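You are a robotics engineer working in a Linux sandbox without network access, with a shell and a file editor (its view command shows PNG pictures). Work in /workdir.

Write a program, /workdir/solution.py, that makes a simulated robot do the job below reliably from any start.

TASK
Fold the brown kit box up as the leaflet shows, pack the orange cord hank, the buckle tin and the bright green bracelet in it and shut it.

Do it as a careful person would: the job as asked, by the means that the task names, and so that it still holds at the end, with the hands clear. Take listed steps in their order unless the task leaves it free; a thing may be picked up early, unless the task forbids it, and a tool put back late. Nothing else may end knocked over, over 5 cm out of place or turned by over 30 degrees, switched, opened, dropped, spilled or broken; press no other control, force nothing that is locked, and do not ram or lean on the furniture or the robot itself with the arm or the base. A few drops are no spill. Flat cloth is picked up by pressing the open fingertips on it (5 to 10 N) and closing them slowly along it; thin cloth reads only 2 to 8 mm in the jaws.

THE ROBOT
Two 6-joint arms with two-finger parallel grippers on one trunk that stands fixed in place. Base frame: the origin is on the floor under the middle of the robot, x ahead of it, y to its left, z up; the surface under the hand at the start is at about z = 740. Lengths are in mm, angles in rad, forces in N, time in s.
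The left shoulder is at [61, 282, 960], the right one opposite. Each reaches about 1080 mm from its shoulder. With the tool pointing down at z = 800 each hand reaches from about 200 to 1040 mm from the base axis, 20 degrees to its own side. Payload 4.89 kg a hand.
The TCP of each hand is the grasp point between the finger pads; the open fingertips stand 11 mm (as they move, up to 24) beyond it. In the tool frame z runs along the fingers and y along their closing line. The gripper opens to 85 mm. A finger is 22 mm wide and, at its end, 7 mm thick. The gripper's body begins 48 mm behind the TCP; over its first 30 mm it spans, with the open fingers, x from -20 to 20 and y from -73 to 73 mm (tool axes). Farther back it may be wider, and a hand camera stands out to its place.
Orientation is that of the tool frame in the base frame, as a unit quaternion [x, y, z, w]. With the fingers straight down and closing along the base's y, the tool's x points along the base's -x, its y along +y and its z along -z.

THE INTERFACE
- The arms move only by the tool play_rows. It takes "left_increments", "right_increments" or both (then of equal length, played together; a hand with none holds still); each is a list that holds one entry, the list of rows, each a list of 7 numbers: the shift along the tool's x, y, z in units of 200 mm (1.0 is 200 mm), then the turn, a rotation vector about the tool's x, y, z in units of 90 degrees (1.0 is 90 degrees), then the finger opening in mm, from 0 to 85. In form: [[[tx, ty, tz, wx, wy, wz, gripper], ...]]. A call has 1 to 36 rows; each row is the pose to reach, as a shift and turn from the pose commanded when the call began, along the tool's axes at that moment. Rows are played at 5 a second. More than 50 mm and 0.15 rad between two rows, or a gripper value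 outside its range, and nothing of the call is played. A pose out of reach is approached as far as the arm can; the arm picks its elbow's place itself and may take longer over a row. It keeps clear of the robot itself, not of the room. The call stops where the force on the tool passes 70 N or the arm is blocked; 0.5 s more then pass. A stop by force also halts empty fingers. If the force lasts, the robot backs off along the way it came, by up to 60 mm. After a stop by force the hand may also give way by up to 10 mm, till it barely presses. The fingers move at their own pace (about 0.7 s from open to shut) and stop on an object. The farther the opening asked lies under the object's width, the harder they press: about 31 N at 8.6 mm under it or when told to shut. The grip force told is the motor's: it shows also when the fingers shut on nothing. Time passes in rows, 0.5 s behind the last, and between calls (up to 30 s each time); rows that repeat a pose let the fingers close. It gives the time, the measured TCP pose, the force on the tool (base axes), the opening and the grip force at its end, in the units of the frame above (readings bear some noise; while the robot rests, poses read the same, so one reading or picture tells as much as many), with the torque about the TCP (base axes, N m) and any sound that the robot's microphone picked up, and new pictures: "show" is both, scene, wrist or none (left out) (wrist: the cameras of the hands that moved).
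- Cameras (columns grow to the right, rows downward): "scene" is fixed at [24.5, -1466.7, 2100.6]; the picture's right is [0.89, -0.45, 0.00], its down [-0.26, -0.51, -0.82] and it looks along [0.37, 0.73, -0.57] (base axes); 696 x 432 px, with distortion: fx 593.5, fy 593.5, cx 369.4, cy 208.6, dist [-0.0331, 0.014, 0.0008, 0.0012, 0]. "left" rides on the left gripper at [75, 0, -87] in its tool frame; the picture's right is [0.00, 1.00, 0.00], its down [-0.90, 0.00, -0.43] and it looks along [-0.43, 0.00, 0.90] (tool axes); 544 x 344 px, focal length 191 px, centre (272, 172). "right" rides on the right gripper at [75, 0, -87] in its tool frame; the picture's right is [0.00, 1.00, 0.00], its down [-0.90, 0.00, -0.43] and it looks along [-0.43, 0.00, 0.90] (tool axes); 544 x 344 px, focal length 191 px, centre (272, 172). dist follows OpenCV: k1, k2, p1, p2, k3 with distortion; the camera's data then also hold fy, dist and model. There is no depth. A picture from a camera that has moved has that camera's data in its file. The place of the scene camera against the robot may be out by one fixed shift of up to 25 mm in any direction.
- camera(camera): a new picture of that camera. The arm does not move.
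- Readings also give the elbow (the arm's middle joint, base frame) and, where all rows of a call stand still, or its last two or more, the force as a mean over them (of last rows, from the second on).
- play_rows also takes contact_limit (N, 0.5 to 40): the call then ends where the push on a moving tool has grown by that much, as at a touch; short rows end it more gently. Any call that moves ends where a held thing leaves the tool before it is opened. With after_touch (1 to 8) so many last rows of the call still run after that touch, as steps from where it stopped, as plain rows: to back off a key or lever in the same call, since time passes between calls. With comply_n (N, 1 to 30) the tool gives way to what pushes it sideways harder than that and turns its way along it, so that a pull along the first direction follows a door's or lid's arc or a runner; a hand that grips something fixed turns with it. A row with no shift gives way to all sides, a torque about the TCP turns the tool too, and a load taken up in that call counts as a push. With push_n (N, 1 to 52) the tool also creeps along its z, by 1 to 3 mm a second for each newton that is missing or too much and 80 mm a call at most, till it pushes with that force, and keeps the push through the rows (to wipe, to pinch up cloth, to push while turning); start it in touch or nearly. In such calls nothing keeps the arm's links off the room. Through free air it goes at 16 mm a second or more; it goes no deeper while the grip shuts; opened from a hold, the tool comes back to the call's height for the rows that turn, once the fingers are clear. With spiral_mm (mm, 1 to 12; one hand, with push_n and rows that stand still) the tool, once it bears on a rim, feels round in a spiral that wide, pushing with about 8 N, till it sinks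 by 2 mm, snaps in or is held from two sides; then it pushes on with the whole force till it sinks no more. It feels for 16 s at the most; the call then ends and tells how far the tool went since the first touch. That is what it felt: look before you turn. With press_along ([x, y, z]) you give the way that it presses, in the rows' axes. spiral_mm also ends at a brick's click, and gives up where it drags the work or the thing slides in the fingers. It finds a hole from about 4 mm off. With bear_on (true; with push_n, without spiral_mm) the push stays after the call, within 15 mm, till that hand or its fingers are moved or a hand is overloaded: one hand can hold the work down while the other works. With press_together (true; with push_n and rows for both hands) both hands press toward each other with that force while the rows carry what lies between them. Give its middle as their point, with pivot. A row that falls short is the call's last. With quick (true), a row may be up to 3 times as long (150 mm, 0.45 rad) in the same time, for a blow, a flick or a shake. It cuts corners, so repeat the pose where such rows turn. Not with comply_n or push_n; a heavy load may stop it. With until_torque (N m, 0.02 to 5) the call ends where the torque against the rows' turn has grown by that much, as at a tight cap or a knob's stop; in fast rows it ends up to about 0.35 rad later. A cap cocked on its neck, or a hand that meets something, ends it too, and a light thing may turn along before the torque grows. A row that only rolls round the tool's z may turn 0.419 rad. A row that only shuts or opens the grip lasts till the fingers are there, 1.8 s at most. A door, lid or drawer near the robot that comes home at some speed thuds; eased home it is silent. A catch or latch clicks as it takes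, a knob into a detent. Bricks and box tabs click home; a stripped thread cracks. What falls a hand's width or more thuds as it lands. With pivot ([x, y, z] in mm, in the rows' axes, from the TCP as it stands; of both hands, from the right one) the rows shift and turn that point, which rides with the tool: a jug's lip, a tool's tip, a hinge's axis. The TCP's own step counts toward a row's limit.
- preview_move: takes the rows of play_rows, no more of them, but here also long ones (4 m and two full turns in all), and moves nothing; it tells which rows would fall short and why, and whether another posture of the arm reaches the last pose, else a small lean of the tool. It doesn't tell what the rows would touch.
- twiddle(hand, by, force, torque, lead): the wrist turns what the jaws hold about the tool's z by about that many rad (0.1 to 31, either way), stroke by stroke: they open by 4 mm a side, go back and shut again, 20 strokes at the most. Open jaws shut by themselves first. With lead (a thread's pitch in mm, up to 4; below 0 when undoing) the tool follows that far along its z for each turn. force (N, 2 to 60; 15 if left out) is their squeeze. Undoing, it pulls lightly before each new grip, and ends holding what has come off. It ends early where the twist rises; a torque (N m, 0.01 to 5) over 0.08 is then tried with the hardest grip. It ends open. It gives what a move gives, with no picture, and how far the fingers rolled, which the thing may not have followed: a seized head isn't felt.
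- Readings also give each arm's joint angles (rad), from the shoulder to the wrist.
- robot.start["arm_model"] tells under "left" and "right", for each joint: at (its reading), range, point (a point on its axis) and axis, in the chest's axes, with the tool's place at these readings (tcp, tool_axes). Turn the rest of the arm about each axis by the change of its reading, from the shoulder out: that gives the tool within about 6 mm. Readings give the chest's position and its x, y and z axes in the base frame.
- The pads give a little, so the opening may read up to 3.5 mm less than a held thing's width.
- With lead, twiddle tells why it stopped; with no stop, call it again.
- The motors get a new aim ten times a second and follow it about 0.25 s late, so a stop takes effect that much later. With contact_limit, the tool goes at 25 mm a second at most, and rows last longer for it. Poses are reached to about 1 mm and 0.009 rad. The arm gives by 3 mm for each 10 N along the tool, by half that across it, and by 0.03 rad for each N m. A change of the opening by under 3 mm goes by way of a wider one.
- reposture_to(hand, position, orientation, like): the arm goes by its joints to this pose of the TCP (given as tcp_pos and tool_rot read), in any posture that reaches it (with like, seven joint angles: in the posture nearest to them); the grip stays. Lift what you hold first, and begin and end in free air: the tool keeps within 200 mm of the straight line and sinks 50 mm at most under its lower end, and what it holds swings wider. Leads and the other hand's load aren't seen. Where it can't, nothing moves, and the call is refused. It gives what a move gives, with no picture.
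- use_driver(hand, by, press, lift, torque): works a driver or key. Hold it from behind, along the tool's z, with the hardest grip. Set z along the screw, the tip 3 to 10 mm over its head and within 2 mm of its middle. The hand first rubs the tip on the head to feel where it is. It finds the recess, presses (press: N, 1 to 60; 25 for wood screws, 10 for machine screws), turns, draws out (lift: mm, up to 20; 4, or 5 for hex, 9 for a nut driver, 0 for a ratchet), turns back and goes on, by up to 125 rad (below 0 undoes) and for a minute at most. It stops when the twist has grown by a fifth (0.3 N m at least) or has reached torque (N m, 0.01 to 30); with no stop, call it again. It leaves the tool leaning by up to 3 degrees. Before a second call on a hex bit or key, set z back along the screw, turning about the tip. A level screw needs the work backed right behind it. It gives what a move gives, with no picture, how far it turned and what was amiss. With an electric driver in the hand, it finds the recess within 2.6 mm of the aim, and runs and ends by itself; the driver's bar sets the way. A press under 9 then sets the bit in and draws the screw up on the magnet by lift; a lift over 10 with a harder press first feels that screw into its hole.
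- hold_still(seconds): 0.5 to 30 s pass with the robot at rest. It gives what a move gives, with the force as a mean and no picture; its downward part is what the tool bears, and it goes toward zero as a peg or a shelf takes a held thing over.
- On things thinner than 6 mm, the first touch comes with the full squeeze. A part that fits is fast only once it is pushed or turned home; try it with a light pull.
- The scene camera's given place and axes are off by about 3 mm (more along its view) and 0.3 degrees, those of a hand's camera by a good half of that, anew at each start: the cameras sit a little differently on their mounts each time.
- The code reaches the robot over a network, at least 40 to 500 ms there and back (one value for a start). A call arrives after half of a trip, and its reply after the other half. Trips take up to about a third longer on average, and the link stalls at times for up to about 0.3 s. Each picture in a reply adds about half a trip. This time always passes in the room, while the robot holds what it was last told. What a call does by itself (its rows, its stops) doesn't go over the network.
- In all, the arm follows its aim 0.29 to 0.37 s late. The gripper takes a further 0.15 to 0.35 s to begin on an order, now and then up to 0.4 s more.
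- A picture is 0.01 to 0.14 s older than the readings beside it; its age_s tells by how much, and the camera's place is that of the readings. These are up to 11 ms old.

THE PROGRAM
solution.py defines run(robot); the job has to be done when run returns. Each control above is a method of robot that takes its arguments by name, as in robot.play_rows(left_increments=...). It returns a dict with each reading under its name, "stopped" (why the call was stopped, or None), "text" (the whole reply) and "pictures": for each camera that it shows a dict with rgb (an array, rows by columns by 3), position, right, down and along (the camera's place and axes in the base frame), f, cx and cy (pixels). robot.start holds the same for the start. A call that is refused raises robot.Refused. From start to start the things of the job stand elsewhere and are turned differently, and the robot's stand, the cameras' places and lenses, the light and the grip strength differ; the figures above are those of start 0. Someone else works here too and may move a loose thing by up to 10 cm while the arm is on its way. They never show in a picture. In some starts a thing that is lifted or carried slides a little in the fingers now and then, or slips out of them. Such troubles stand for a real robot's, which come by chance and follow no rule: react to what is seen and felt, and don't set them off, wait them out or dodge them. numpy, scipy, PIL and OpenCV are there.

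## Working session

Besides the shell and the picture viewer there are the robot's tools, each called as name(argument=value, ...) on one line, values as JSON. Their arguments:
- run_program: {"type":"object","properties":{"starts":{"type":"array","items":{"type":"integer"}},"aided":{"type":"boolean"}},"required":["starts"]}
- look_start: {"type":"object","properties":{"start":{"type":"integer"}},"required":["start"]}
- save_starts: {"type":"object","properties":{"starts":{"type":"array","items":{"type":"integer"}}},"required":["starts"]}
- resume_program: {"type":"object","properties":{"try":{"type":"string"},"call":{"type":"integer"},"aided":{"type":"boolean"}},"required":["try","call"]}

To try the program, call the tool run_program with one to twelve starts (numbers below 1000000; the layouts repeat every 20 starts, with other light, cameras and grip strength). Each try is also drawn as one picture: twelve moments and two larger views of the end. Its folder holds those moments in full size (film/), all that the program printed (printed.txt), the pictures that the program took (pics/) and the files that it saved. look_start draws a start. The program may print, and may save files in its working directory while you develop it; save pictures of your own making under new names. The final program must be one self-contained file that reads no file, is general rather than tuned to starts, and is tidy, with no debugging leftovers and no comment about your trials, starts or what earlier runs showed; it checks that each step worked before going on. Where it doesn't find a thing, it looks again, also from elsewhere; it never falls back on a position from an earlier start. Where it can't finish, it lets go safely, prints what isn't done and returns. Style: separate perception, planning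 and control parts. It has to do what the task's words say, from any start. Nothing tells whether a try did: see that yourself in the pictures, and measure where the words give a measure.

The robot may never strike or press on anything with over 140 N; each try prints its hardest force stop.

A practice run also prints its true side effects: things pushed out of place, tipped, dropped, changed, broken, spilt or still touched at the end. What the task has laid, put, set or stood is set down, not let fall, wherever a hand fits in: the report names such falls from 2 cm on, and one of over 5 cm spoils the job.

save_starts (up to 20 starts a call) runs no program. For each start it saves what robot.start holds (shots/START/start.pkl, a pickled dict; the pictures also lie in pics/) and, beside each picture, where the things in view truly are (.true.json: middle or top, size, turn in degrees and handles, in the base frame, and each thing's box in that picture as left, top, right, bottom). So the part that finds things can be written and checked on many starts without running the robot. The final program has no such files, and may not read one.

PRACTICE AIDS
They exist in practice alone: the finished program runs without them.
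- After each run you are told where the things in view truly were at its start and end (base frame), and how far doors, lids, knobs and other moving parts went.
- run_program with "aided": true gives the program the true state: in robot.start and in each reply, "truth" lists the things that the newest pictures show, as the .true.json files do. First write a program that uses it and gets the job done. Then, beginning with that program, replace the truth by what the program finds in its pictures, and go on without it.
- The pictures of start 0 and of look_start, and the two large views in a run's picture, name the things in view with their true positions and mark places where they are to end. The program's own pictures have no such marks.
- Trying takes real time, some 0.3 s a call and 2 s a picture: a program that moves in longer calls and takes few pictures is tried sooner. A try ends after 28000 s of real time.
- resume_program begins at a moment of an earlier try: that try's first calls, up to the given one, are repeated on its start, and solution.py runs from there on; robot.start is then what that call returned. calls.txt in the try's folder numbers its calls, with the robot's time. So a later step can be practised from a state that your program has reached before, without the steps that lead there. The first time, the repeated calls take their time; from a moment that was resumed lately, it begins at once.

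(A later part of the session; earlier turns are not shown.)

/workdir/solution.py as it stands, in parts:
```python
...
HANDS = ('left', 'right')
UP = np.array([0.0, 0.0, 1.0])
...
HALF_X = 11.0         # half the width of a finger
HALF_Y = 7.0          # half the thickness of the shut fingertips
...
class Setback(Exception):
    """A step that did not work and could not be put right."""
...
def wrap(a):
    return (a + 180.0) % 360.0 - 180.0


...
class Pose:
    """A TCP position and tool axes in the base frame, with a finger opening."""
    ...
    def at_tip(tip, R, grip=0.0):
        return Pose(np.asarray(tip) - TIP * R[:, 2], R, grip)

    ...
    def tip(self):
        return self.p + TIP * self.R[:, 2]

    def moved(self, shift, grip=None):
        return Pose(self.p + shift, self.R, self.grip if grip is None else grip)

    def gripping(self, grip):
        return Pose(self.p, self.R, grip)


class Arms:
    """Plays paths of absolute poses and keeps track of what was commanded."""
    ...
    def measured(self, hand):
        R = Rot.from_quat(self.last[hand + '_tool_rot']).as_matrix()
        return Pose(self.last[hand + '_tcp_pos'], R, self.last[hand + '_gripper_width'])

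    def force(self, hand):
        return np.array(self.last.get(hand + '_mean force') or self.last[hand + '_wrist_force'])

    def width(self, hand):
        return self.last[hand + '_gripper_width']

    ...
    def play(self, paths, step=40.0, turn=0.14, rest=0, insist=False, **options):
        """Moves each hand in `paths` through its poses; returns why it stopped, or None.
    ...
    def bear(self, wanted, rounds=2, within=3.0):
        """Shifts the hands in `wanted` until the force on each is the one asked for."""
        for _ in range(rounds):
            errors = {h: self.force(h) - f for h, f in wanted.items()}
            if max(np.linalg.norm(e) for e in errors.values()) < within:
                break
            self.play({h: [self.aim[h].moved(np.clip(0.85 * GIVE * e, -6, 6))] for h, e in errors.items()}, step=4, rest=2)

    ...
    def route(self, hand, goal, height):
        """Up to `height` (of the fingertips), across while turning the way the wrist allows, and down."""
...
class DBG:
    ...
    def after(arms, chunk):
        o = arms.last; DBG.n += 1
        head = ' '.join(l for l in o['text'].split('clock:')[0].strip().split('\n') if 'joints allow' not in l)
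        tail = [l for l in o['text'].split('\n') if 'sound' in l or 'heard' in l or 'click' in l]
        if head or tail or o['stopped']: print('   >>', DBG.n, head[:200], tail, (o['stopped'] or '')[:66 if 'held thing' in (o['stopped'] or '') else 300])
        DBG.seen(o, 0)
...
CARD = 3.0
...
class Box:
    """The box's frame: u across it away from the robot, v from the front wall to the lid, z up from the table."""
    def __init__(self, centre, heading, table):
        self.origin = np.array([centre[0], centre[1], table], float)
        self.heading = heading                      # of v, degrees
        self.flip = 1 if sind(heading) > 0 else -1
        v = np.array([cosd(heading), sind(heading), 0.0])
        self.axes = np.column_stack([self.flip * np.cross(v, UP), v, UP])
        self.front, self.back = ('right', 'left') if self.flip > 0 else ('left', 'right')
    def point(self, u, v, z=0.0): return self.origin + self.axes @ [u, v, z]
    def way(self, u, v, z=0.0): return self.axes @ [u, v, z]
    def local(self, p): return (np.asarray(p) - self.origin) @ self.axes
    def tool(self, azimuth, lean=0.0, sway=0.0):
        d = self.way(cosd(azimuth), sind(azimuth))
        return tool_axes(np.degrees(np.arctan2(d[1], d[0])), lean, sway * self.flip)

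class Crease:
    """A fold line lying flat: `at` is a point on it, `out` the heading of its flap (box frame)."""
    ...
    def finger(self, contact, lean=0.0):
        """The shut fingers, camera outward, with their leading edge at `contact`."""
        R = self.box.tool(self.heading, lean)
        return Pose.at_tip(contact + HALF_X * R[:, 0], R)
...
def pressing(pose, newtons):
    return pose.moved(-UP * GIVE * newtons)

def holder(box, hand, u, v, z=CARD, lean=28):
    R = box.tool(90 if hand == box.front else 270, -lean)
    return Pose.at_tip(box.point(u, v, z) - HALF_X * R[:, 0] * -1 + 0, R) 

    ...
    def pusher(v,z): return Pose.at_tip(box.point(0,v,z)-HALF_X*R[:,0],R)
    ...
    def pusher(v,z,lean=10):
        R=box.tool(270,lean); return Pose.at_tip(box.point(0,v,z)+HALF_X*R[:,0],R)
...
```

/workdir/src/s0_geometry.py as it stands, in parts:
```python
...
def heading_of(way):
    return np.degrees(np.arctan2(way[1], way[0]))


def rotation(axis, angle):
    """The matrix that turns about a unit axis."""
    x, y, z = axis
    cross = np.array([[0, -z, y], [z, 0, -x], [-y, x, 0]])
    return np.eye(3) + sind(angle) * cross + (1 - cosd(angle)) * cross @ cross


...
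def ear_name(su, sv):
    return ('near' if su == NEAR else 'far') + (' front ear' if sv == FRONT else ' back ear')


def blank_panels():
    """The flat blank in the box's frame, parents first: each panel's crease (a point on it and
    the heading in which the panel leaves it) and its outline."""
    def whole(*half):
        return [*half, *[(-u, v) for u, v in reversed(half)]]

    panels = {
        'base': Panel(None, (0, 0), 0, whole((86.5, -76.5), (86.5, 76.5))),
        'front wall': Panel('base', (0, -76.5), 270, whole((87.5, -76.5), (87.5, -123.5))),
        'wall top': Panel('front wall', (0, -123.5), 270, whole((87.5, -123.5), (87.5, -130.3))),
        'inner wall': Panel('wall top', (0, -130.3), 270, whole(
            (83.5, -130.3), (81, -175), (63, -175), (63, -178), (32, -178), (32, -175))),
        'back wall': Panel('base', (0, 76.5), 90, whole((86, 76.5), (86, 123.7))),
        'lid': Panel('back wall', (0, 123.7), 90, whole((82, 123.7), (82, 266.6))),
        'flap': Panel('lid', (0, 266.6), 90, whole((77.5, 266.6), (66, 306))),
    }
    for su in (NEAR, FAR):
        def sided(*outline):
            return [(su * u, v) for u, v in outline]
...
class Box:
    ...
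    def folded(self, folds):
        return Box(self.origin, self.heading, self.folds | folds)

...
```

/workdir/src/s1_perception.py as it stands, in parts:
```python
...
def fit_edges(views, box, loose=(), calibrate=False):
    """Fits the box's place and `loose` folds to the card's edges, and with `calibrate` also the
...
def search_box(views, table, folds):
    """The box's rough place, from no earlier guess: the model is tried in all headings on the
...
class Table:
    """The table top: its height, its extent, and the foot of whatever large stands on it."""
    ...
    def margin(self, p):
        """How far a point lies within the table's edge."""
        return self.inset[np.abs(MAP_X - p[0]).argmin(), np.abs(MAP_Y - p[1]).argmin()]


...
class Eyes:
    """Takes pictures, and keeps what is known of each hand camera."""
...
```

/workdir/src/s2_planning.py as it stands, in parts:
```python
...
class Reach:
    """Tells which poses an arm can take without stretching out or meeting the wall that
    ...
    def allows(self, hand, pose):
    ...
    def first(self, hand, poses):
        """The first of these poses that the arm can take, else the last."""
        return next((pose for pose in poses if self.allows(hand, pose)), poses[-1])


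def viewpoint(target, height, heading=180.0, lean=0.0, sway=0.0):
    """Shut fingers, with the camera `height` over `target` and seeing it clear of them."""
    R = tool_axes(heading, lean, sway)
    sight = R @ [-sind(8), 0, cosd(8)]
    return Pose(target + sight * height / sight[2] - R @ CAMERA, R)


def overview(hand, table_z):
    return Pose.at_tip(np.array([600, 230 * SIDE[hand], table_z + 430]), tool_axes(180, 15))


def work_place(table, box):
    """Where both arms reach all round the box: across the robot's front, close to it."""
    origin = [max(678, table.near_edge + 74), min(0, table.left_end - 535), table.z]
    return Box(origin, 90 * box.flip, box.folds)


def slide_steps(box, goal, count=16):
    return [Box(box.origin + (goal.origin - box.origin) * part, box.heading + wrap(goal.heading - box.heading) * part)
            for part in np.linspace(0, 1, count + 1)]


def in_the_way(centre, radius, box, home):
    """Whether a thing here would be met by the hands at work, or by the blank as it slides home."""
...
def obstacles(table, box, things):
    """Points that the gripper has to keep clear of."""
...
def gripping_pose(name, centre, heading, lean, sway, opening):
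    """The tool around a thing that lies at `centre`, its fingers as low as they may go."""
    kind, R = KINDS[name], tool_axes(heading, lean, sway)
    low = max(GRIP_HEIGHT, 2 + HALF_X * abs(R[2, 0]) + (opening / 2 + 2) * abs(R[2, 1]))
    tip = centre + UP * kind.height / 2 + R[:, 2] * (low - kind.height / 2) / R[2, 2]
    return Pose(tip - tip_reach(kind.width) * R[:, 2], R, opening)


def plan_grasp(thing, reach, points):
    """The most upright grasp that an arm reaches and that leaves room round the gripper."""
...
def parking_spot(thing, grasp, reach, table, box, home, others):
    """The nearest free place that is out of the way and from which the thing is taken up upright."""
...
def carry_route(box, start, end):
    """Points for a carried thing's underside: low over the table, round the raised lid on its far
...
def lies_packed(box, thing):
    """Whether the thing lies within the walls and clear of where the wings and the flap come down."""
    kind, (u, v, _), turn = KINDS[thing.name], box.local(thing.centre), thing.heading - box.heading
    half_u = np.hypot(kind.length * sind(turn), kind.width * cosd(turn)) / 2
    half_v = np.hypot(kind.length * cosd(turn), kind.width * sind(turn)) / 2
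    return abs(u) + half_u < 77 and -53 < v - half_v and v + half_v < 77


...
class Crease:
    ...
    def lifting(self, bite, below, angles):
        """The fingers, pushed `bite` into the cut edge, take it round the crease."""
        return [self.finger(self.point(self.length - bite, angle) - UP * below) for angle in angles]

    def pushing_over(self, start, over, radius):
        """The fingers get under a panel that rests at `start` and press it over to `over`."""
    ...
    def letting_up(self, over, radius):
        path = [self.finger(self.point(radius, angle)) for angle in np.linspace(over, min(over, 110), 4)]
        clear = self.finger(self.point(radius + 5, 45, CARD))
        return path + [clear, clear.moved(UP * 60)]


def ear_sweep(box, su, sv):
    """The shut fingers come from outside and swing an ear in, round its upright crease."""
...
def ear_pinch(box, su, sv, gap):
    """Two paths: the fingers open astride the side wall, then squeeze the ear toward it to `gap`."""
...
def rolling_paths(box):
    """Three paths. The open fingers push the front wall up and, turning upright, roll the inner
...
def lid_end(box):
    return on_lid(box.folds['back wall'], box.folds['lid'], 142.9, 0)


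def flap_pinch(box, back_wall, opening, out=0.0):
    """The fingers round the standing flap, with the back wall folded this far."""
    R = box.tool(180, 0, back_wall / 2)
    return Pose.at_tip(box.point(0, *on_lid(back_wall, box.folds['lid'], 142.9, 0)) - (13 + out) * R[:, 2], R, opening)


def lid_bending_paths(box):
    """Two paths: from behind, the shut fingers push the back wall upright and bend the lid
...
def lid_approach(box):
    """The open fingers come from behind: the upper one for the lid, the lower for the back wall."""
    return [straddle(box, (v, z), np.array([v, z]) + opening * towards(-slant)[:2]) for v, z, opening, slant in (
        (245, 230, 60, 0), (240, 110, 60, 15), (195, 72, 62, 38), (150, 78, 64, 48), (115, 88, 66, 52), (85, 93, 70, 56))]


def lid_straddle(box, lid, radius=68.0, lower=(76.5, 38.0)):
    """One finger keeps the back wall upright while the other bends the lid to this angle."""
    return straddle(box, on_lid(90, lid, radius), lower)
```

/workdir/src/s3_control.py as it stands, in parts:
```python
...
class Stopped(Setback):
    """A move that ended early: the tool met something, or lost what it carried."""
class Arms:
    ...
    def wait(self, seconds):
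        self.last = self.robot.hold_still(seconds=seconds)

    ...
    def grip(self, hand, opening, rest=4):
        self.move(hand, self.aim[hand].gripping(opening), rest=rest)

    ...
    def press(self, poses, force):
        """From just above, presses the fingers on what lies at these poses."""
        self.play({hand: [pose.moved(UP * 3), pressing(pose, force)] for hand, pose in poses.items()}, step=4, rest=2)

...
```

```bash
cd /workdir/src; cat > s4_job.py <<'E'
# ======================================================================================
# The job, step by step
# ======================================================================================

class Job:
    def __init__(self, robot):
        self.robot, self.arms, self.eyes = robot, Arms(robot), Eyes(robot)
        self.table_z = 740.0        # roughly, until the fingers have felt it
        self.table = self.reach = self.box = None
        self.things = {}
        self.holding = None         # the hand that holds the box down
        self.carried = None         # the grasp, while a thing is in it

    def steps(self):
        return [('finding the box and the things', self.survey),
                ('making room', self.make_room),
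                ('laying the blank to hand', self.lay_out),
                ('folding the sides', self.fold_sides),
                ('folding the ears', self.fold_ears),
                ('locking the front wall', self.fold_front),
                ("folding the lid's wings and flap", self.fold_lid),
                ('raising the back wall', self.raise_back),
                *((f'packing the {name}', lambda name=name: self.pack(name)) for name in PLACES),
                ('checking the contents', self.check_contents),
                ('shutting the lid', self.shut)]

    # ---- shared moves -----------------------------------------------------------------

    def free_hands(self):
        return [hand for hand in HANDS if hand != self.holding]

    def travel(self, goals, clearance=110):
        if self.holding in goals:
            self.holding = None
        self.arms.travel(goals, self.table_z + clearance)

    def stand_back(self, hands=HANDS):
        self.travel({hand: overview(hand, self.table_z) for hand in hands}, 150)

    def draw_back(self, hands):
        """Lets go of any card and backs the hands off along their fingers."""
        for hand in hands:
            if self.arms.width(hand) > 2:
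                self.arms.grip(hand, min(85, self.arms.width(hand) + 12))
            aim = self.arms.aim[hand]
            self.arms.move(hand, aim.moved(-70 * aim.R[:, 2]), step=12)

    def persist(self, act, worked, complaint, tries=3):
        """Acts until a look shows that it worked."""
        for attempt in range(tries):
            try:
                act(attempt)
            except Stopped:
                self.draw_back(self.free_hands())
            if worked():
                return
        raise Setback(complaint)

    # ---- looking ----------------------------------------------------------------------

    def survey(self):
        self.stand_back()
        views = self.eyes.views()
        self.table = Table(views, self.table_z)
        self.reach = Reach(self.robot.start, self.table)
        self.find_box(views, {})
        for name in KINDS:
            seen = [(np.linalg.norm(thing.centre - view.position), thing) for view in views
                    if (thing := find_thing(view, name, self.table_z))]
            if seen:
                self.things[name] = min(seen, key=lambda pair: pair[0])[1]
            else:
                self.search(name)

    def lookouts(self, hand):
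        """Places from which this hand sees its half of the table."""
        yield overview(hand, self.table_z)
        for x, y in ((700, 40), (740, 330), (930, 330), (930, 100)):
            target = np.array([x, y * SIDE[hand], self.table_z])
            yield self.reach.first(hand, [viewpoint(target, 380, lean=lean) for lean in (0, 15, 30)])

    def find_box(self, views, folds, loose=()):
        """Searches these pictures for the box, and if need be takes others from elsewhere."""
        elsewhere = ((hand, pose) for hand in self.free_hands() for pose in self.lookouts(hand))
        while True:
            rough = search_box(views, self.table, folds)
            box, found = locate_box(views, rough, loose) if rough else (None, 0)
            if found > 0.55:
                self.box = box
                return
            hand, pose = next(elsewhere, (None, None))
            if not hand:
                raise Setback('the box is not to be seen as it should be')
            self.travel({hand: pose}, 250)
            views = [self.eyes.view(hand)]
            self.stand_back([hand])

    def observe(self, *loose, hands=None):
        """Measures the box's place and the `loose` folds anew; returns how far it has moved."""
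        was, views = self.box, self.eyes.views(hands or self.free_hands())
        self.box, found = locate_box(views, was, loose)
        if found <= 0.55:
            self.find_box(views, was.folds, loose)
        return max(np.linalg.norm(self.box.point(0, v) - was.point(0, v)) for v in (-100, 200))

    def watch(self, hand, v, clearance=110):
        self.travel({hand: viewpoint(self.box.point(0, v), 330)}, clearance)

    def note(self, thing):
        u, v, _ = self.box.local(thing.centre)
        floor = CARD if abs(u) < 86 and abs(v) < 76 else 0
        self.things[thing.name] = thing._replace(centre=np.array([*thing.centre[:2], self.table_z + floor]))

    def search(self, name):
        """Looks for a thing from one place after another."""
        for hand in sorted(HANDS, key=lambda hand: -SIDE[hand] * (self.things[name].centre[1] if name in self.things else 0)):
            for pose in self.lookouts(hand):
                self.travel({hand: pose}, 250)
                thing = find_thing(self.eyes.view(hand), name, self.table_z)
                if thing:
                    break
            self.stand_back([hand])
            if thing:
                return self.note(thing)
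        raise Setback(f'the {name} is not to be found')

    # ---- picking up and setting down --------------------------------------------------

    def others(self, name):
        return [thing for thing in self.things.values() if thing.name != name]

    def pick(self, name):
        """Takes the thing in a hand, after a last look from just above it."""
        for _ in range(6):
            thing = self.things[name]
            grasp = plan_grasp(thing, self.reach, obstacles(self.table, self.box, self.others(name)))
            hand, back = grasp.hand, -grasp.pose.R[:, 2]
            self.stand_back([other for other in HANDS if other != hand and self.arms.aim[other].p[2] < self.table_z + 400])
            hover = grasp.pose.moved(65 * back).gripping(85)
            self.travel({hand: hover}, 150)
            seen = find_thing(self.eyes.view(hand), name, thing.centre[2], near=thing.centre)
            if not seen:
                self.search(name)
                continue
            self.note(seen)
            turn = wrap(seen.heading - thing.heading, 180) if name == 'hank' else 0
            if np.linalg.norm(seen.centre - thing.centre) > 14 or abs(turn) > 14:
                continue
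            grasp = grasp._replace(heading=grasp.heading + turn)
            grasp = grasp._replace(pose=gripping_pose(name, self.things[name].centre, *grasp[2:], grasp.pose.grip))
            self.arms.move(hand, grasp.pose.moved(55 * back), rest=2)
            if not self.arms.move(hand, grasp.pose, step=5, touch=10):
                self.arms.grip(hand, 0)
                if 0.6 * KINDS[name].width < self.arms.width(hand) < min(KINDS[name].length, 1.4 * KINDS[name].width) + 3:
                    self.carried = grasp
                    return grasp
                self.arms.grip(hand, grasp.pose.grip)
            self.arms.move(hand, hover.gripping(grasp.pose.grip), step=20)
        raise Setback(f'the {name} could not be gripped')

    def carry(self, name, points, turn=0.0):
        """Carries the thing's underside through these points, turning it after the first."""
        grasp, start = self.carried, self.things[name].centre
        turns = [rotation(UP, turn if i else 0) for i in range(len(points))]
        self.arms.move(grasp.hand, *(Pose(point + R @ (grasp.pose.p - start), R @ grasp.pose.R)
                                     for point, R in zip(points, turns)), step=20, carrying=True)

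    def set_down(self, depth):
        """Lowers the carried thing until it is borne, about `depth` below, and lets it go."""
        hand = self.carried.hand
        above = self.arms.aim[hand]
        if not self.arms.move(hand, above.moved(-UP * (depth - 8)), step=5, touch=6, carrying=True):
            self.arms.move(hand, above.moved(-UP * (depth + 6)), step=1.5, touch=3, carrying=True)
        self.arms.grip(hand, min(85, self.arms.width(hand) + 9))
        self.carried = None
        aim = self.arms.aim[hand]
        self.arms.move(hand, aim.moved(-70 * aim.R[:, 2]), step=15)

    def put(self, name, place, route, turn=0.0):
        """Carries the thing along `route`, sets it down at `place` and looks where it then lies,
        also if it slipped out on the way."""
        hand = self.carried.hand
        try:
            self.carry(name, route, turn)
            self.set_down(route[-1][2] - place[2])
        except Stopped:
            place = self.arms.measured(hand).tip
            self.let_go()
        self.arms.grip(hand, 85)
        seen = find_thing(self.eyes.view(hand), name, self.table_z, near=place)
        if seen:
            self.note(seen)
        else:
            self.search(name)

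    def let_go(self):
        """Ends a carry where it is: what is still in the fingers is set down."""
        hand = self.carried.hand
        self.arms.wait(1.0)
        if self.arms.width(hand) > 8:
            self.set_down(max(10, self.arms.measured(hand).tip[2] - self.table_z))
        else:
            self.carried = None
            self.arms.move(hand, self.arms.aim[hand].moved(UP * 50), step=15)

    def park(self, name, home):
        """Sets the carried thing down where it is out of the way and easy to take."""
        thing = self.things[name]
        spot = parking_spot(thing, self.carried, self.reach, self.table, self.box, home, self.others(name))
        self.put(name, spot, [thing.centre + UP * 30, spot + UP * 30])

    def make_room(self):
        home = work_place(self.table, self.box)
        for _ in range(8):
            name = next((name for name, thing in self.things.items()
                         if in_the_way(thing.centre, KINDS[name].length / 2, self.box, home)), None)
            if not name:
                return
            self.pick(name)
            self.park(name, home)
        raise Setback('the things could not be moved out of the way')

    # ---- holding and sliding the box --------------------------------------------------

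    def lay_out(self):
        """Slides the blank to the work place, then matches the cameras to each other on it."""
        for _ in range(7):
            self.stand_back()
            self.observe()
            home = work_place(self.table, self.box)
            if np.linalg.norm(self.box.origin - home.origin) < 7 and abs(wrap(self.box.heading - home.heading)) < 2.5:
                return self.calibrate()
            if any(in_the_way(thing.centre, KINDS[name].length / 2, self.box, home) for name, thing in self.things.items()):
                self.make_room()
                self.stand_back()
            self.slide(home)
        raise Setback('the blank would not slide to the work place')

    def slide(self, home):
        """Both hands press on the blank and draw it along."""
        places = {self.box.front_hand: -100, self.box.back_hand: 230}
        sways = {hand: next((sway for sway in (0, 12, 24) if self.reach.allows(
            hand, holder(self.box, hand, v, lean=15, sway=sway).moved(UP * 60))), 36) for hand, v in places.items()}

        def fingers(box):
            return {hand: holder(box, hand, v, lean=15, sway=sways[hand]) for hand, v in places.items()}

        self.travel({hand: pose.moved(UP * 60) for hand, pose in fingers(self.box).items()})
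        if self.observe() > 15:
            return
        self.arms.play({hand: [pose.moved(UP * 15)] for hand, pose in fingers(self.box).items()})
        self.arms.press(fingers(self.box), 20)
        self.feel_table()
        steps = [fingers(box) for box in slide_steps(self.box, work_place(self.table, self.box))]
        self.arms.play({hand: [pressing(step[hand], 20) for step in steps] for hand in HANDS}, rest=2)
        self.arms.play({hand: [steps[-1][hand].moved(UP * 15)] for hand in HANDS}, step=15)
        self.box = home

    def feel_table(self):
        """Takes the table's height from the fingers that press on the flat card."""
        heights = [pose.tip[2] - HALF_X * abs(pose.R[2, 0]) - HALF_Y * abs(pose.R[2, 1]) - CARD + 0.4
                   for hand in HANDS if self.arms.force(hand)[2] > 8 for pose in [self.arms.measured(hand)]]
        if heights:
            self.table_z = self.table.z = self.box.origin[2] = np.mean(heights)

    def calibrate(self):
        views = []
        for heading in (90, 180, 270):
            self.travel({hand: viewpoint(self.box.point(0, v), 280, heading)
                         for hand, v in ((self.box.front_hand, -110), (self.box.back_hand, 230))})
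            views += self.eyes.views()
        self.box = fit_edges(views, locate_box(views, self.box)[0], calibrate=True)[0]

    def hold(self, hand, v, force, watch_at, z=CARD, lean=35, clearance=110):
        """One hand holds the box down at `v`, once a look from above shows it still there;
        the other watches."""
        other = HANDS[hand == 'left']
        for _ in range(3):
            self.watch(other, watch_at, clearance)
            self.travel({hand: holder(self.box, hand, v, z, lean).moved(UP * 60)}, clearance)
            if self.observe() < 15:
                break
        pose = holder(self.box, hand, v, z, lean)
        self.arms.move(hand, pose.moved(UP * 15))
        self.arms.press({hand: pose}, force)
        self.arms.bear([hand], force)
        self.holding = hand
        self.observe()

    # ---- folding ----------------------------------------------------------------------

    def catch_edge(self, hand, crease, push, below):
        """Pushes the fingers against a flat panel's cut edge till they hold it by friction, and
        raises it a little. Returns how far they push in, and the panel's angle."""
        edge, angle = crease.point(crease.length, 0) - UP * below, np.degrees(np.arcsin(10 / crease.length))
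        for attempt in range(3):
            self.travel({hand: crease.finger(edge + 9 * crease.out + UP * 12)}, 15 if attempt else 110)
            bite = 0.36 * push
            self.arms.move(hand, *(crease.finger(edge + gap * crease.out) for gap in (7, 3, -bite)), step=3, rest=3)
            for _ in range(3):
                lacking = push - self.arms.force(hand) @ crease.out
                if lacking < 2:
                    break
                bite += min(0.4 * lacking, 3)
                self.arms.move(hand, crease.finger(edge - bite * crease.out), step=3, rest=3)
            self.arms.move(hand, *crease.lifting(bite, below, (angle / 2, angle)), step=2, rest=3)
            if self.arms.force(hand) @ crease.out > 3:
                return bite, angle
        raise Stopped('the edge slipped off the fingers')

    def fold(self, hand, fold, further):
        """Lifts a panel off the table and presses it so far over that it springs back to its place."""
        start, over = self.box.folds[fold.name], fold.over + further
        crease = Crease(self.box, fold.name, fold.pressed)
        if start < 15:
            caught = Crease(self.box, fold.name, fold.caught)
            below = 3.0 if self.table.margin(caught.point(caught.length, 0)) < 1 else 1.5
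            bite, angle = self.catch_edge(hand, caught, 15, below)
            self.arms.move(hand, *caught.lifting(bite, below, np.linspace(angle, 58, 9)[1:]))
            self.arms.move(hand, *(caught.finger(caught.point(caught.length + 12, a, 0)) for a in (58, 25)), step=10)
            path = crease.pushing_over(28, over, fold.radius)
        else:
            path = crease.pushing_over(start, over, fold.radius)
            self.travel({hand: path[0].moved(4 * crease.out)})
        self.arms.move(hand, *path, step=8, rest=1)
        for _ in range(3):
            short = path[-1].p - self.arms.measured(hand).p
            if abs(short[2]) < 0.7:
                break
            self.arms.move(hand, self.arms.aim[hand].moved(1.2 * short), rest=1)
        self.arms.wait(6)
        self.arms.move(hand, *crease.letting_up(over, fold.radius), step=15)
        self.box = self.box.folded({fold.name: fold.rest})

    def fold_each(self, folds, watch_at):
        hand = self.box.back_hand
        for fold in folds:
            def stands():
                self.watch(hand, watch_at)
                self.observe(fold.name)
                return self.box.folds[fold.name] >= fold.least

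            self.persist(lambda attempt: self.fold(hand, fold, 4 * attempt), stands, f'the {fold.name} does not stay up')

    def fold_sides(self):
        self.hold(self.box.front_hand, -28, 40, watch_at=150)
        self.fold_each(SIDES, watch_at=150)

    def fold_ear(self, hand, su, sv, gap):
        """Swings an ear in and squeezes it toward its side wall, so that it springs back square."""
        sweep, (astride, squeeze) = ear_sweep(self.box, su, sv), ear_pinch(self.box, su, sv, gap)
        self.travel({hand: sweep[0]}, 75)
        if self.arms.move(hand, *sweep[1:], step=10, touch=12):
            raise Stopped('the ear did not give way')
        self.arms.move(hand, *astride, step=10)
        self.arms.move(hand, *squeeze, step=4, rest=15)
        self.arms.move(hand, squeeze[-1].moved(UP * 30), squeeze[-1].moved(UP * 100), step=12)

    def fold_ears(self):
        for sv, hand in ((BACK, self.box.back_hand), (FRONT, self.box.front_hand)):
            if sv == FRONT:
                self.hold(self.box.back_hand, 40, 45, watch_at=-150)
            for su in (FAR, NEAR):
                name = ear_name(su, sv)

                def square():
                    angle = fold_by_outline([self.eyes.view(self.holding)], self.box, name, np.arange(-10, 130, 5))
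                    self.box = self.box.folded({name: angle})
                    return angle >= 80

                self.persist(lambda attempt: self.fold_ear(hand, su, sv, 14 - 1.5 * attempt), square,
                             f'the {name} does not stay in')

    def roll_front(self):
        """Raises the front wall, rolls the inner wall over the ears and presses its tabs home."""
        hand, box = self.box.front_hand, self.box
        if box.folds['front wall'] < 12:
            crease = Crease(box, 'front wall', length=98.5)
            bite, angle = self.catch_edge(hand, crease, 14, 1.5)
            self.arms.move(hand, *crease.lifting(bite, 1.5, np.linspace(angle, 55, 9)[1:]),
                           crease.finger(box.point(0, -110, 80)), crease.finger(box.point(0, -78, 78)), step=12, rest=12)
            self.arms.move(hand, crease.finger(box.point(0, -185, 80)), step=25)
        self.box = box.folded({'front wall': 40, 'wall top': 45, 'inner wall': 25})
        push, roll, squeeze = rolling_paths(box)
        self.travel({hand: push[0]}, 80)
        self.arms.move(hand, *push[1:], step=10)
        self.arms.move(hand, *roll, step=4, turn=0.06, rest=2)
        for pose in squeeze:
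            self.arms.move(hand, pose, step=1, rest=1)
            together = self.arms.width(hand) < 11
            if together:
                break
        self.arms.grip(hand, 16, rest=2)
        self.arms.grip(hand, 30, rest=3)
        self.arms.move(hand, self.arms.aim[hand].moved(UP * 80))
        if together:
            top = Pose.at_tip(box.point(0, -71, RIM + 0.5), box.tool(270))
            self.travel({hand: top.moved(UP * 15)})
            self.arms.press({hand: top}, 30)
            self.box = box.folded({'front wall': 90, 'wall top': 90, 'inner wall': 90})

    def fold_front(self):
        def locked():
            rolled = self.box.folds['inner wall'] == 90
            self.watch(self.box.front_hand, -150)
            self.observe('front wall', *(() if rolled else ('wall top', 'inner wall')))
            if rolled and self.box.folds['front wall'] > 80:
                self.box = self.box.folded({'front wall': 90})
                return True
            return False

        self.watch(self.box.front_hand, -150)
        self.observe()
        self.persist(lambda _: self.roll_front(), locked, 'the front wall does not lock')

    def fold_lid(self):
        self.hold(self.box.front_hand, 155, 40, watch_at=310, lean=33, clearance=130)
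        self.fold_each(LID_FOLDS, watch_at=310)

    def hold_rim(self):
        self.hold(self.box.front_hand, -75, 30, watch_at=240, z=RIM, clearance=230)

    def bend_back(self):
        """Lifts the lid by its flap till the back wall has stood upright, then bends the lid forward."""
        hand, box = self.box.back_hand, self.box
        start = box.folds['back wall']
        if start < 30:
            self.travel({hand: flap_pinch(box, start, 56, 40)})
            self.arms.move(hand, flap_pinch(box, start, 56), step=10)
            self.arms.move(hand, flap_pinch(box, start, 30), flap_pinch(box, start, 0), rest=3)
            if self.arms.width(hand) < 2:
                raise Stopped('the flap is not in the fingers')
            self.box = box.folded({'back wall': 45})
            self.arms.move(hand, *(flap_pinch(box, a, 0) for a in np.linspace(start, 90, 17)[1:]), step=12, rest=15)
            self.arms.move(hand, *(flap_pinch(box, a, 0) for a in np.linspace(90, 45, 7)[1:]), step=15)
            if self.arms.width(hand) < 2:
                raise Stopped('the flap slipped out')
            self.arms.move(hand, *[flap_pinch(box, 45, 40)] * 3, flap_pinch(box, 45, 40, 60), step=15)
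        push, leave = lid_bending_paths(box)
        self.arms.move(hand, *push[:2])
        self.arms.move(hand, *push[2:], step=12, rest=15)
        self.arms.move(hand, *leave, step=25)
        self.box = box.folded({'back wall': 46, 'lid': 21})

    def raise_back(self):
        def raised():
            self.stand_back([self.box.back_hand])
            self.observe('back wall', 'lid', hands=HANDS)
            return self.box.folds['back wall'] > 35 and self.box.folds['lid'] > 10

        self.hold_rim()
        self.persist(lambda _: self.bend_back(), raised, 'the back wall does not stay raised')
        self.stand_back()

    # ---- packing ----------------------------------------------------------------------

    def pack(self, name):
        for _ in range(6):
            grasp = self.pick(name)
            turn = wrap(heading_of(self.box.way(-1, 0)) - grasp.heading)
            if grasp.lean or grasp.sway or abs(turn) > 130:
                self.park(name, self.box)
                continue
            self.observe(hands=[HANDS[grasp.hand == 'left']])
            place = self.box.point(*PLACES[name], CARD)
            self.put(name, place, carry_route(self.box, self.things[name].centre, place), turn)
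            self.stand_back([grasp.hand])
            self.observe()
            if lies_packed(self.box, self.things[name]):
                return
        raise Setback(f'the {name} does not lie in the box as it should')

    def check_contents(self):
        hand = self.box.front_hand
        for _ in range(3):
            self.watch(hand, -15, 230)
            view = self.eyes.view(hand)
            self.stand_back([hand])
            seen = {name: find_thing(view, name, self.table_z + CARD, near=self.box.origin) for name in PLACES}
            missing = [name for name, thing in seen.items() if not (thing and lies_packed(self.box, thing))]
            if not missing:
                return
            for name in missing:
                self.search(name)
                if not lies_packed(self.box, self.things[name]):
                    self.pack(name)

    # ---- shutting ---------------------------------------------------------------------

    def tuck(self):
        """The back hand bends the lid down while the front hand guides the flap in behind the wall."""
        self.hold_rim()
        box, move = self.box, self.arms.move
        front, back = box.front_hand, box.back_hand
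        approach = lid_approach(box)
        self.travel({back: approach[0]}, 230)
        move(back, *approach[1:3], turn=0.1)
        move(back, *approach[3:], step=10, turn=0.08)
        move(back, lid_straddle(box, 25, 50, (90, 32)), lid_straddle(box, 40, 50, (78.5, 28)),
             lid_straddle(box, 51, 53, (78.5, 29)), step=7, turn=0.06, rest=2)
        self.holding = None
        move(front, holder(box, front, -75, RIM + 4), *(pusher(box, v, z, 35) for v, z in ((-92, 70), (-98, 55), (-95, 34))), step=14)
        move(front, pusher(box, -78, 32, 35), step=4, rest=1)
        move(back, lid_straddle(box, 58, 60, (77.5, 38)), lid_straddle(box, 68), step=4, turn=0.05, rest=2)
        move(front, pusher(box, -81, 45, 25), *(pusher(box, v, z, 15) for v, z in ((-83, 66), (-72, 62), (-60, 58))), step=3, rest=2)
        move(back, lid_straddle(box, 73), lid_straddle(box, 78), step=2, turn=0.03, rest=2)
        move(front, pusher(box, -95, 62, 20), step=5, rest=1)
        move(back, lid_straddle(box, 82), step=2, turn=0.03, rest=1)

    def press_lid(self):
        box, front = self.box, self.box.front_hand
        self.travel({front: pusher(box, -28, 88, 20)}, 100)
        self.arms.move(front, pusher(box, -28, 55, 20), step=2, rest=25)
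        self.arms.move(box.back_hand, self.arms.aim[box.back_hand].moved(box.way(0, 60, 80)), step=10)
        self.arms.move(front, pusher(box, -28, 75, 20), pusher(box, -120, 140, 28), step=6)

    def shut(self):
        def close(_):
            if lid_end(self.box)[1] > 80:
                self.tuck()
            self.box = self.box.folded({'back wall': 89, 'lid': 90, 'flap': 90})
            self.press_lid()

        def is_shut():
            self.stand_back([self.box.back_hand])
            self.travel({self.box.front_hand: viewpoint(self.box.point(0, -40, 25), 220, lean=35)}, 230)
            self.arms.wait(5)
            self.observe('back wall', 'lid', 'flap')
            self.stand_back()
            return lid_end(self.box)[1] < RIM + 8

        self.persist(close, is_shut, 'the lid does not stay shut', tries=4)

    def give_up(self):
        """Sets down what is carried and takes the hands clear."""
        if self.carried:
            self.let_go()
        self.draw_back([hand for hand in HANDS if self.arms.aim[hand].p[2] < self.table_z + 200])
        self.stand_back()


def run(robot):
    job = Job(robot)
    steps = job.steps()
    for number, (what, step) in enumerate(steps):
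        try:
            step()
        except (Setback, robot.Refused) as reason:
            print(f'Stopped while {what}: {reason}. Not done:', ', '.join(name for name, _ in steps[number:]))
            try:
                job.give_up()
            except (Setback, robot.Refused) as reason:
                print(f'The hands could not be taken clear: {reason}')
            return
    print('The box is folded, packed and shut.')
E
cat > z_debug.py <<'E'


# ---- DEV ONLY ----
import time as _time, traceback as _tb, pickle as _pk
np.set_printoptions(precision=1, suppress=True, linewidth=200)
class D:
    T = {}; now = {}; n = 0; log = []; clock = 0; pics = 0
_NAMES = {'hank': 'orange cord hank', 'tin': 'buckle tin', 'bracelet': 'bright green bracelet'}
def _p(*a): print(f'#{D.n} {D.clock:.0f}s', *a)
def _sh(k): return ''.join(w[0] for w in k.split()) if len(k.split()) > 1 else k
def _ang(): return ' '.join(f"{_sh(k)}={t['now']:.0f}" for k, t in sorted(D.now.items()) if 'now' in t and abs(t['now']) > 2)
class _Robot:
    def __init__(self, robot): self._r = robot; self.start = robot.start; self.Refused = robot.Refused
    def __getattr__(self, k):
        def call(**a):
            o = getattr(self._r, k)(**a); D.n += 1; D.clock = o.get('clock', D.clock)
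            if o.get('truth'):
                D.now = {t['name'].replace('brown kit box ', '').replace('brown kit box', 'box'): t for t in o['truth']}; D.T.update(D.now)
            if k == 'camera': D.log.append(dict(n=D.n, cam=a['camera'], truth=D.now if o.get('truth') else None))
            head = ' '.join(l for l in o['text'].split('clock:')[0].strip().split('\n') if 'joints allow' not in l) if k == 'play_rows' else ''
            tail = [l for l in o['text'].split('\n') if 'heard' in l]
            st = o.get('stopped') or ''
            if head or tail or (st and 'as was asked' not in st): _p('>>', head[:150], *tail, st.split(';')[0][11:120])
            return o
        return call
def _wrap(cls, name, after):
    f = getattr(cls, name)
    def g(self, *a, **k):
        try: r = f(self, *a, **k)
        except Setback as e:
            if not hasattr(e, 'told'): e.told = 1; _p('!!', name, e)
            raise
        after(self, r, *a, **k); return r
    setattr(cls, name, g)
_lb = locate_box
def locate_box(views, box, loose=()):
    b, q = _lb(views, box, loose); s = ''
    D.log.append(dict(n=D.n, fit=[v.hand for v in views], guess=(box.origin, box.heading, box.folds), got=(b.origin, b.heading, b.folds), loose=loose, mounts={v.hand: v.mount.copy() for v in views}))
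    if 'box' in D.now:
        t = D.now['box']; s = f"err{(b.axes.T @ (b.origin - t['centre']))[:2]} {wrap(b.heading - 90 - t['yaw']):.1f} t{t['tilt']}"
    _p('box', ''.join(v.hand[0] for v in views), b.origin[:2], f'{b.heading:.1f} q{q:.2f}', s, *[f'{_sh(k)}:{b.folds[k]:.0f}' for k in loose], '|' + _ang() if loose else '')
    return b, q
_fo = fold_by_outline
def fold_by_outline(views, box, name, angles):
    a = _fo(views, box, name, angles); _p('ear', _sh(name), a, '|', _ang()); return a
_ft = find_thing
def find_thing(view, name, z, near=None, **k):
    t = _ft(view, name, z, near, **k); tr = D.now.get(_NAMES[name])
    if near is not None or t is None:
        _p('thing', name, view.hand[0], None if t is None else t.centre[:2], '' if not tr else f"true {tr['centre']} tilt{tr['tilt']}" if t is None else f"err{t.centre[:2] - tr['centre'][:2]} z{tr['centre'][2]:.0f} tilt{tr['tilt']}" + (f" {wrap(t.heading - tr['yaw'], 180):.0f}" if name == 'hank' else ''))
    return t
_wrap(Job, 'survey', lambda j, r: _p('table', j.table.near_edge, j.table.left_end, len(j.table.clutter), {n: t.centre[:2] for n, t in j.things.items()}))
_wrap(Job, 'pick', lambda j, r, name: _p('picked', name, r.hand, np.round(r[2:]), 'w', j.arms.width(r.hand)))
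_wrap(Job, 'feel_table', lambda j, r: _p('felt %.2f' % j.table_z))
_wrap(Job, 'calibrate', lambda j, r: _p('calib', j.box.origin, '%.2f' % j.box.heading, *[np.round(m * [1, 1, 1, 10, 10, 10], 1) for m in j.eyes.mounts.values()]))
for _n in ('fold', 'fold_ear', 'roll_front', 'bend_back', 'tuck', 'press_lid', 'put', 'set_down', 'carry'): _wrap(Job, _n, lambda j, r, *a, **k: None)
_run = run
def run(robot):
    try: _run(_Robot(robot))
    except Exception: print(_tb.format_exc()[-1500:])
    _pk.dump(D.log, open('log.pkl', 'wb')); _p('end', _ang(), 'cpu %.0f' % _time.process_time())
E
cat > ../mk.sh <<'E'
#!/bin/bash
cd /workdir/src; if [ "$1" = final ]; then cat s?_*.py > ../solution.py; else cat s?_*.py z_debug.py "$@" > ../solution.py; fi; python3 -m py_compile ../solution.py; wc -l ../solution.py; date
E
chmod +x ../mk.sh; ../mk.sh; python3 -m pyflakes ../solution.py 2>&1 | head
```

```text
1586 ../solution.py
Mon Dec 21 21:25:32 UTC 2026
python3.13: No module named pyflakes
```

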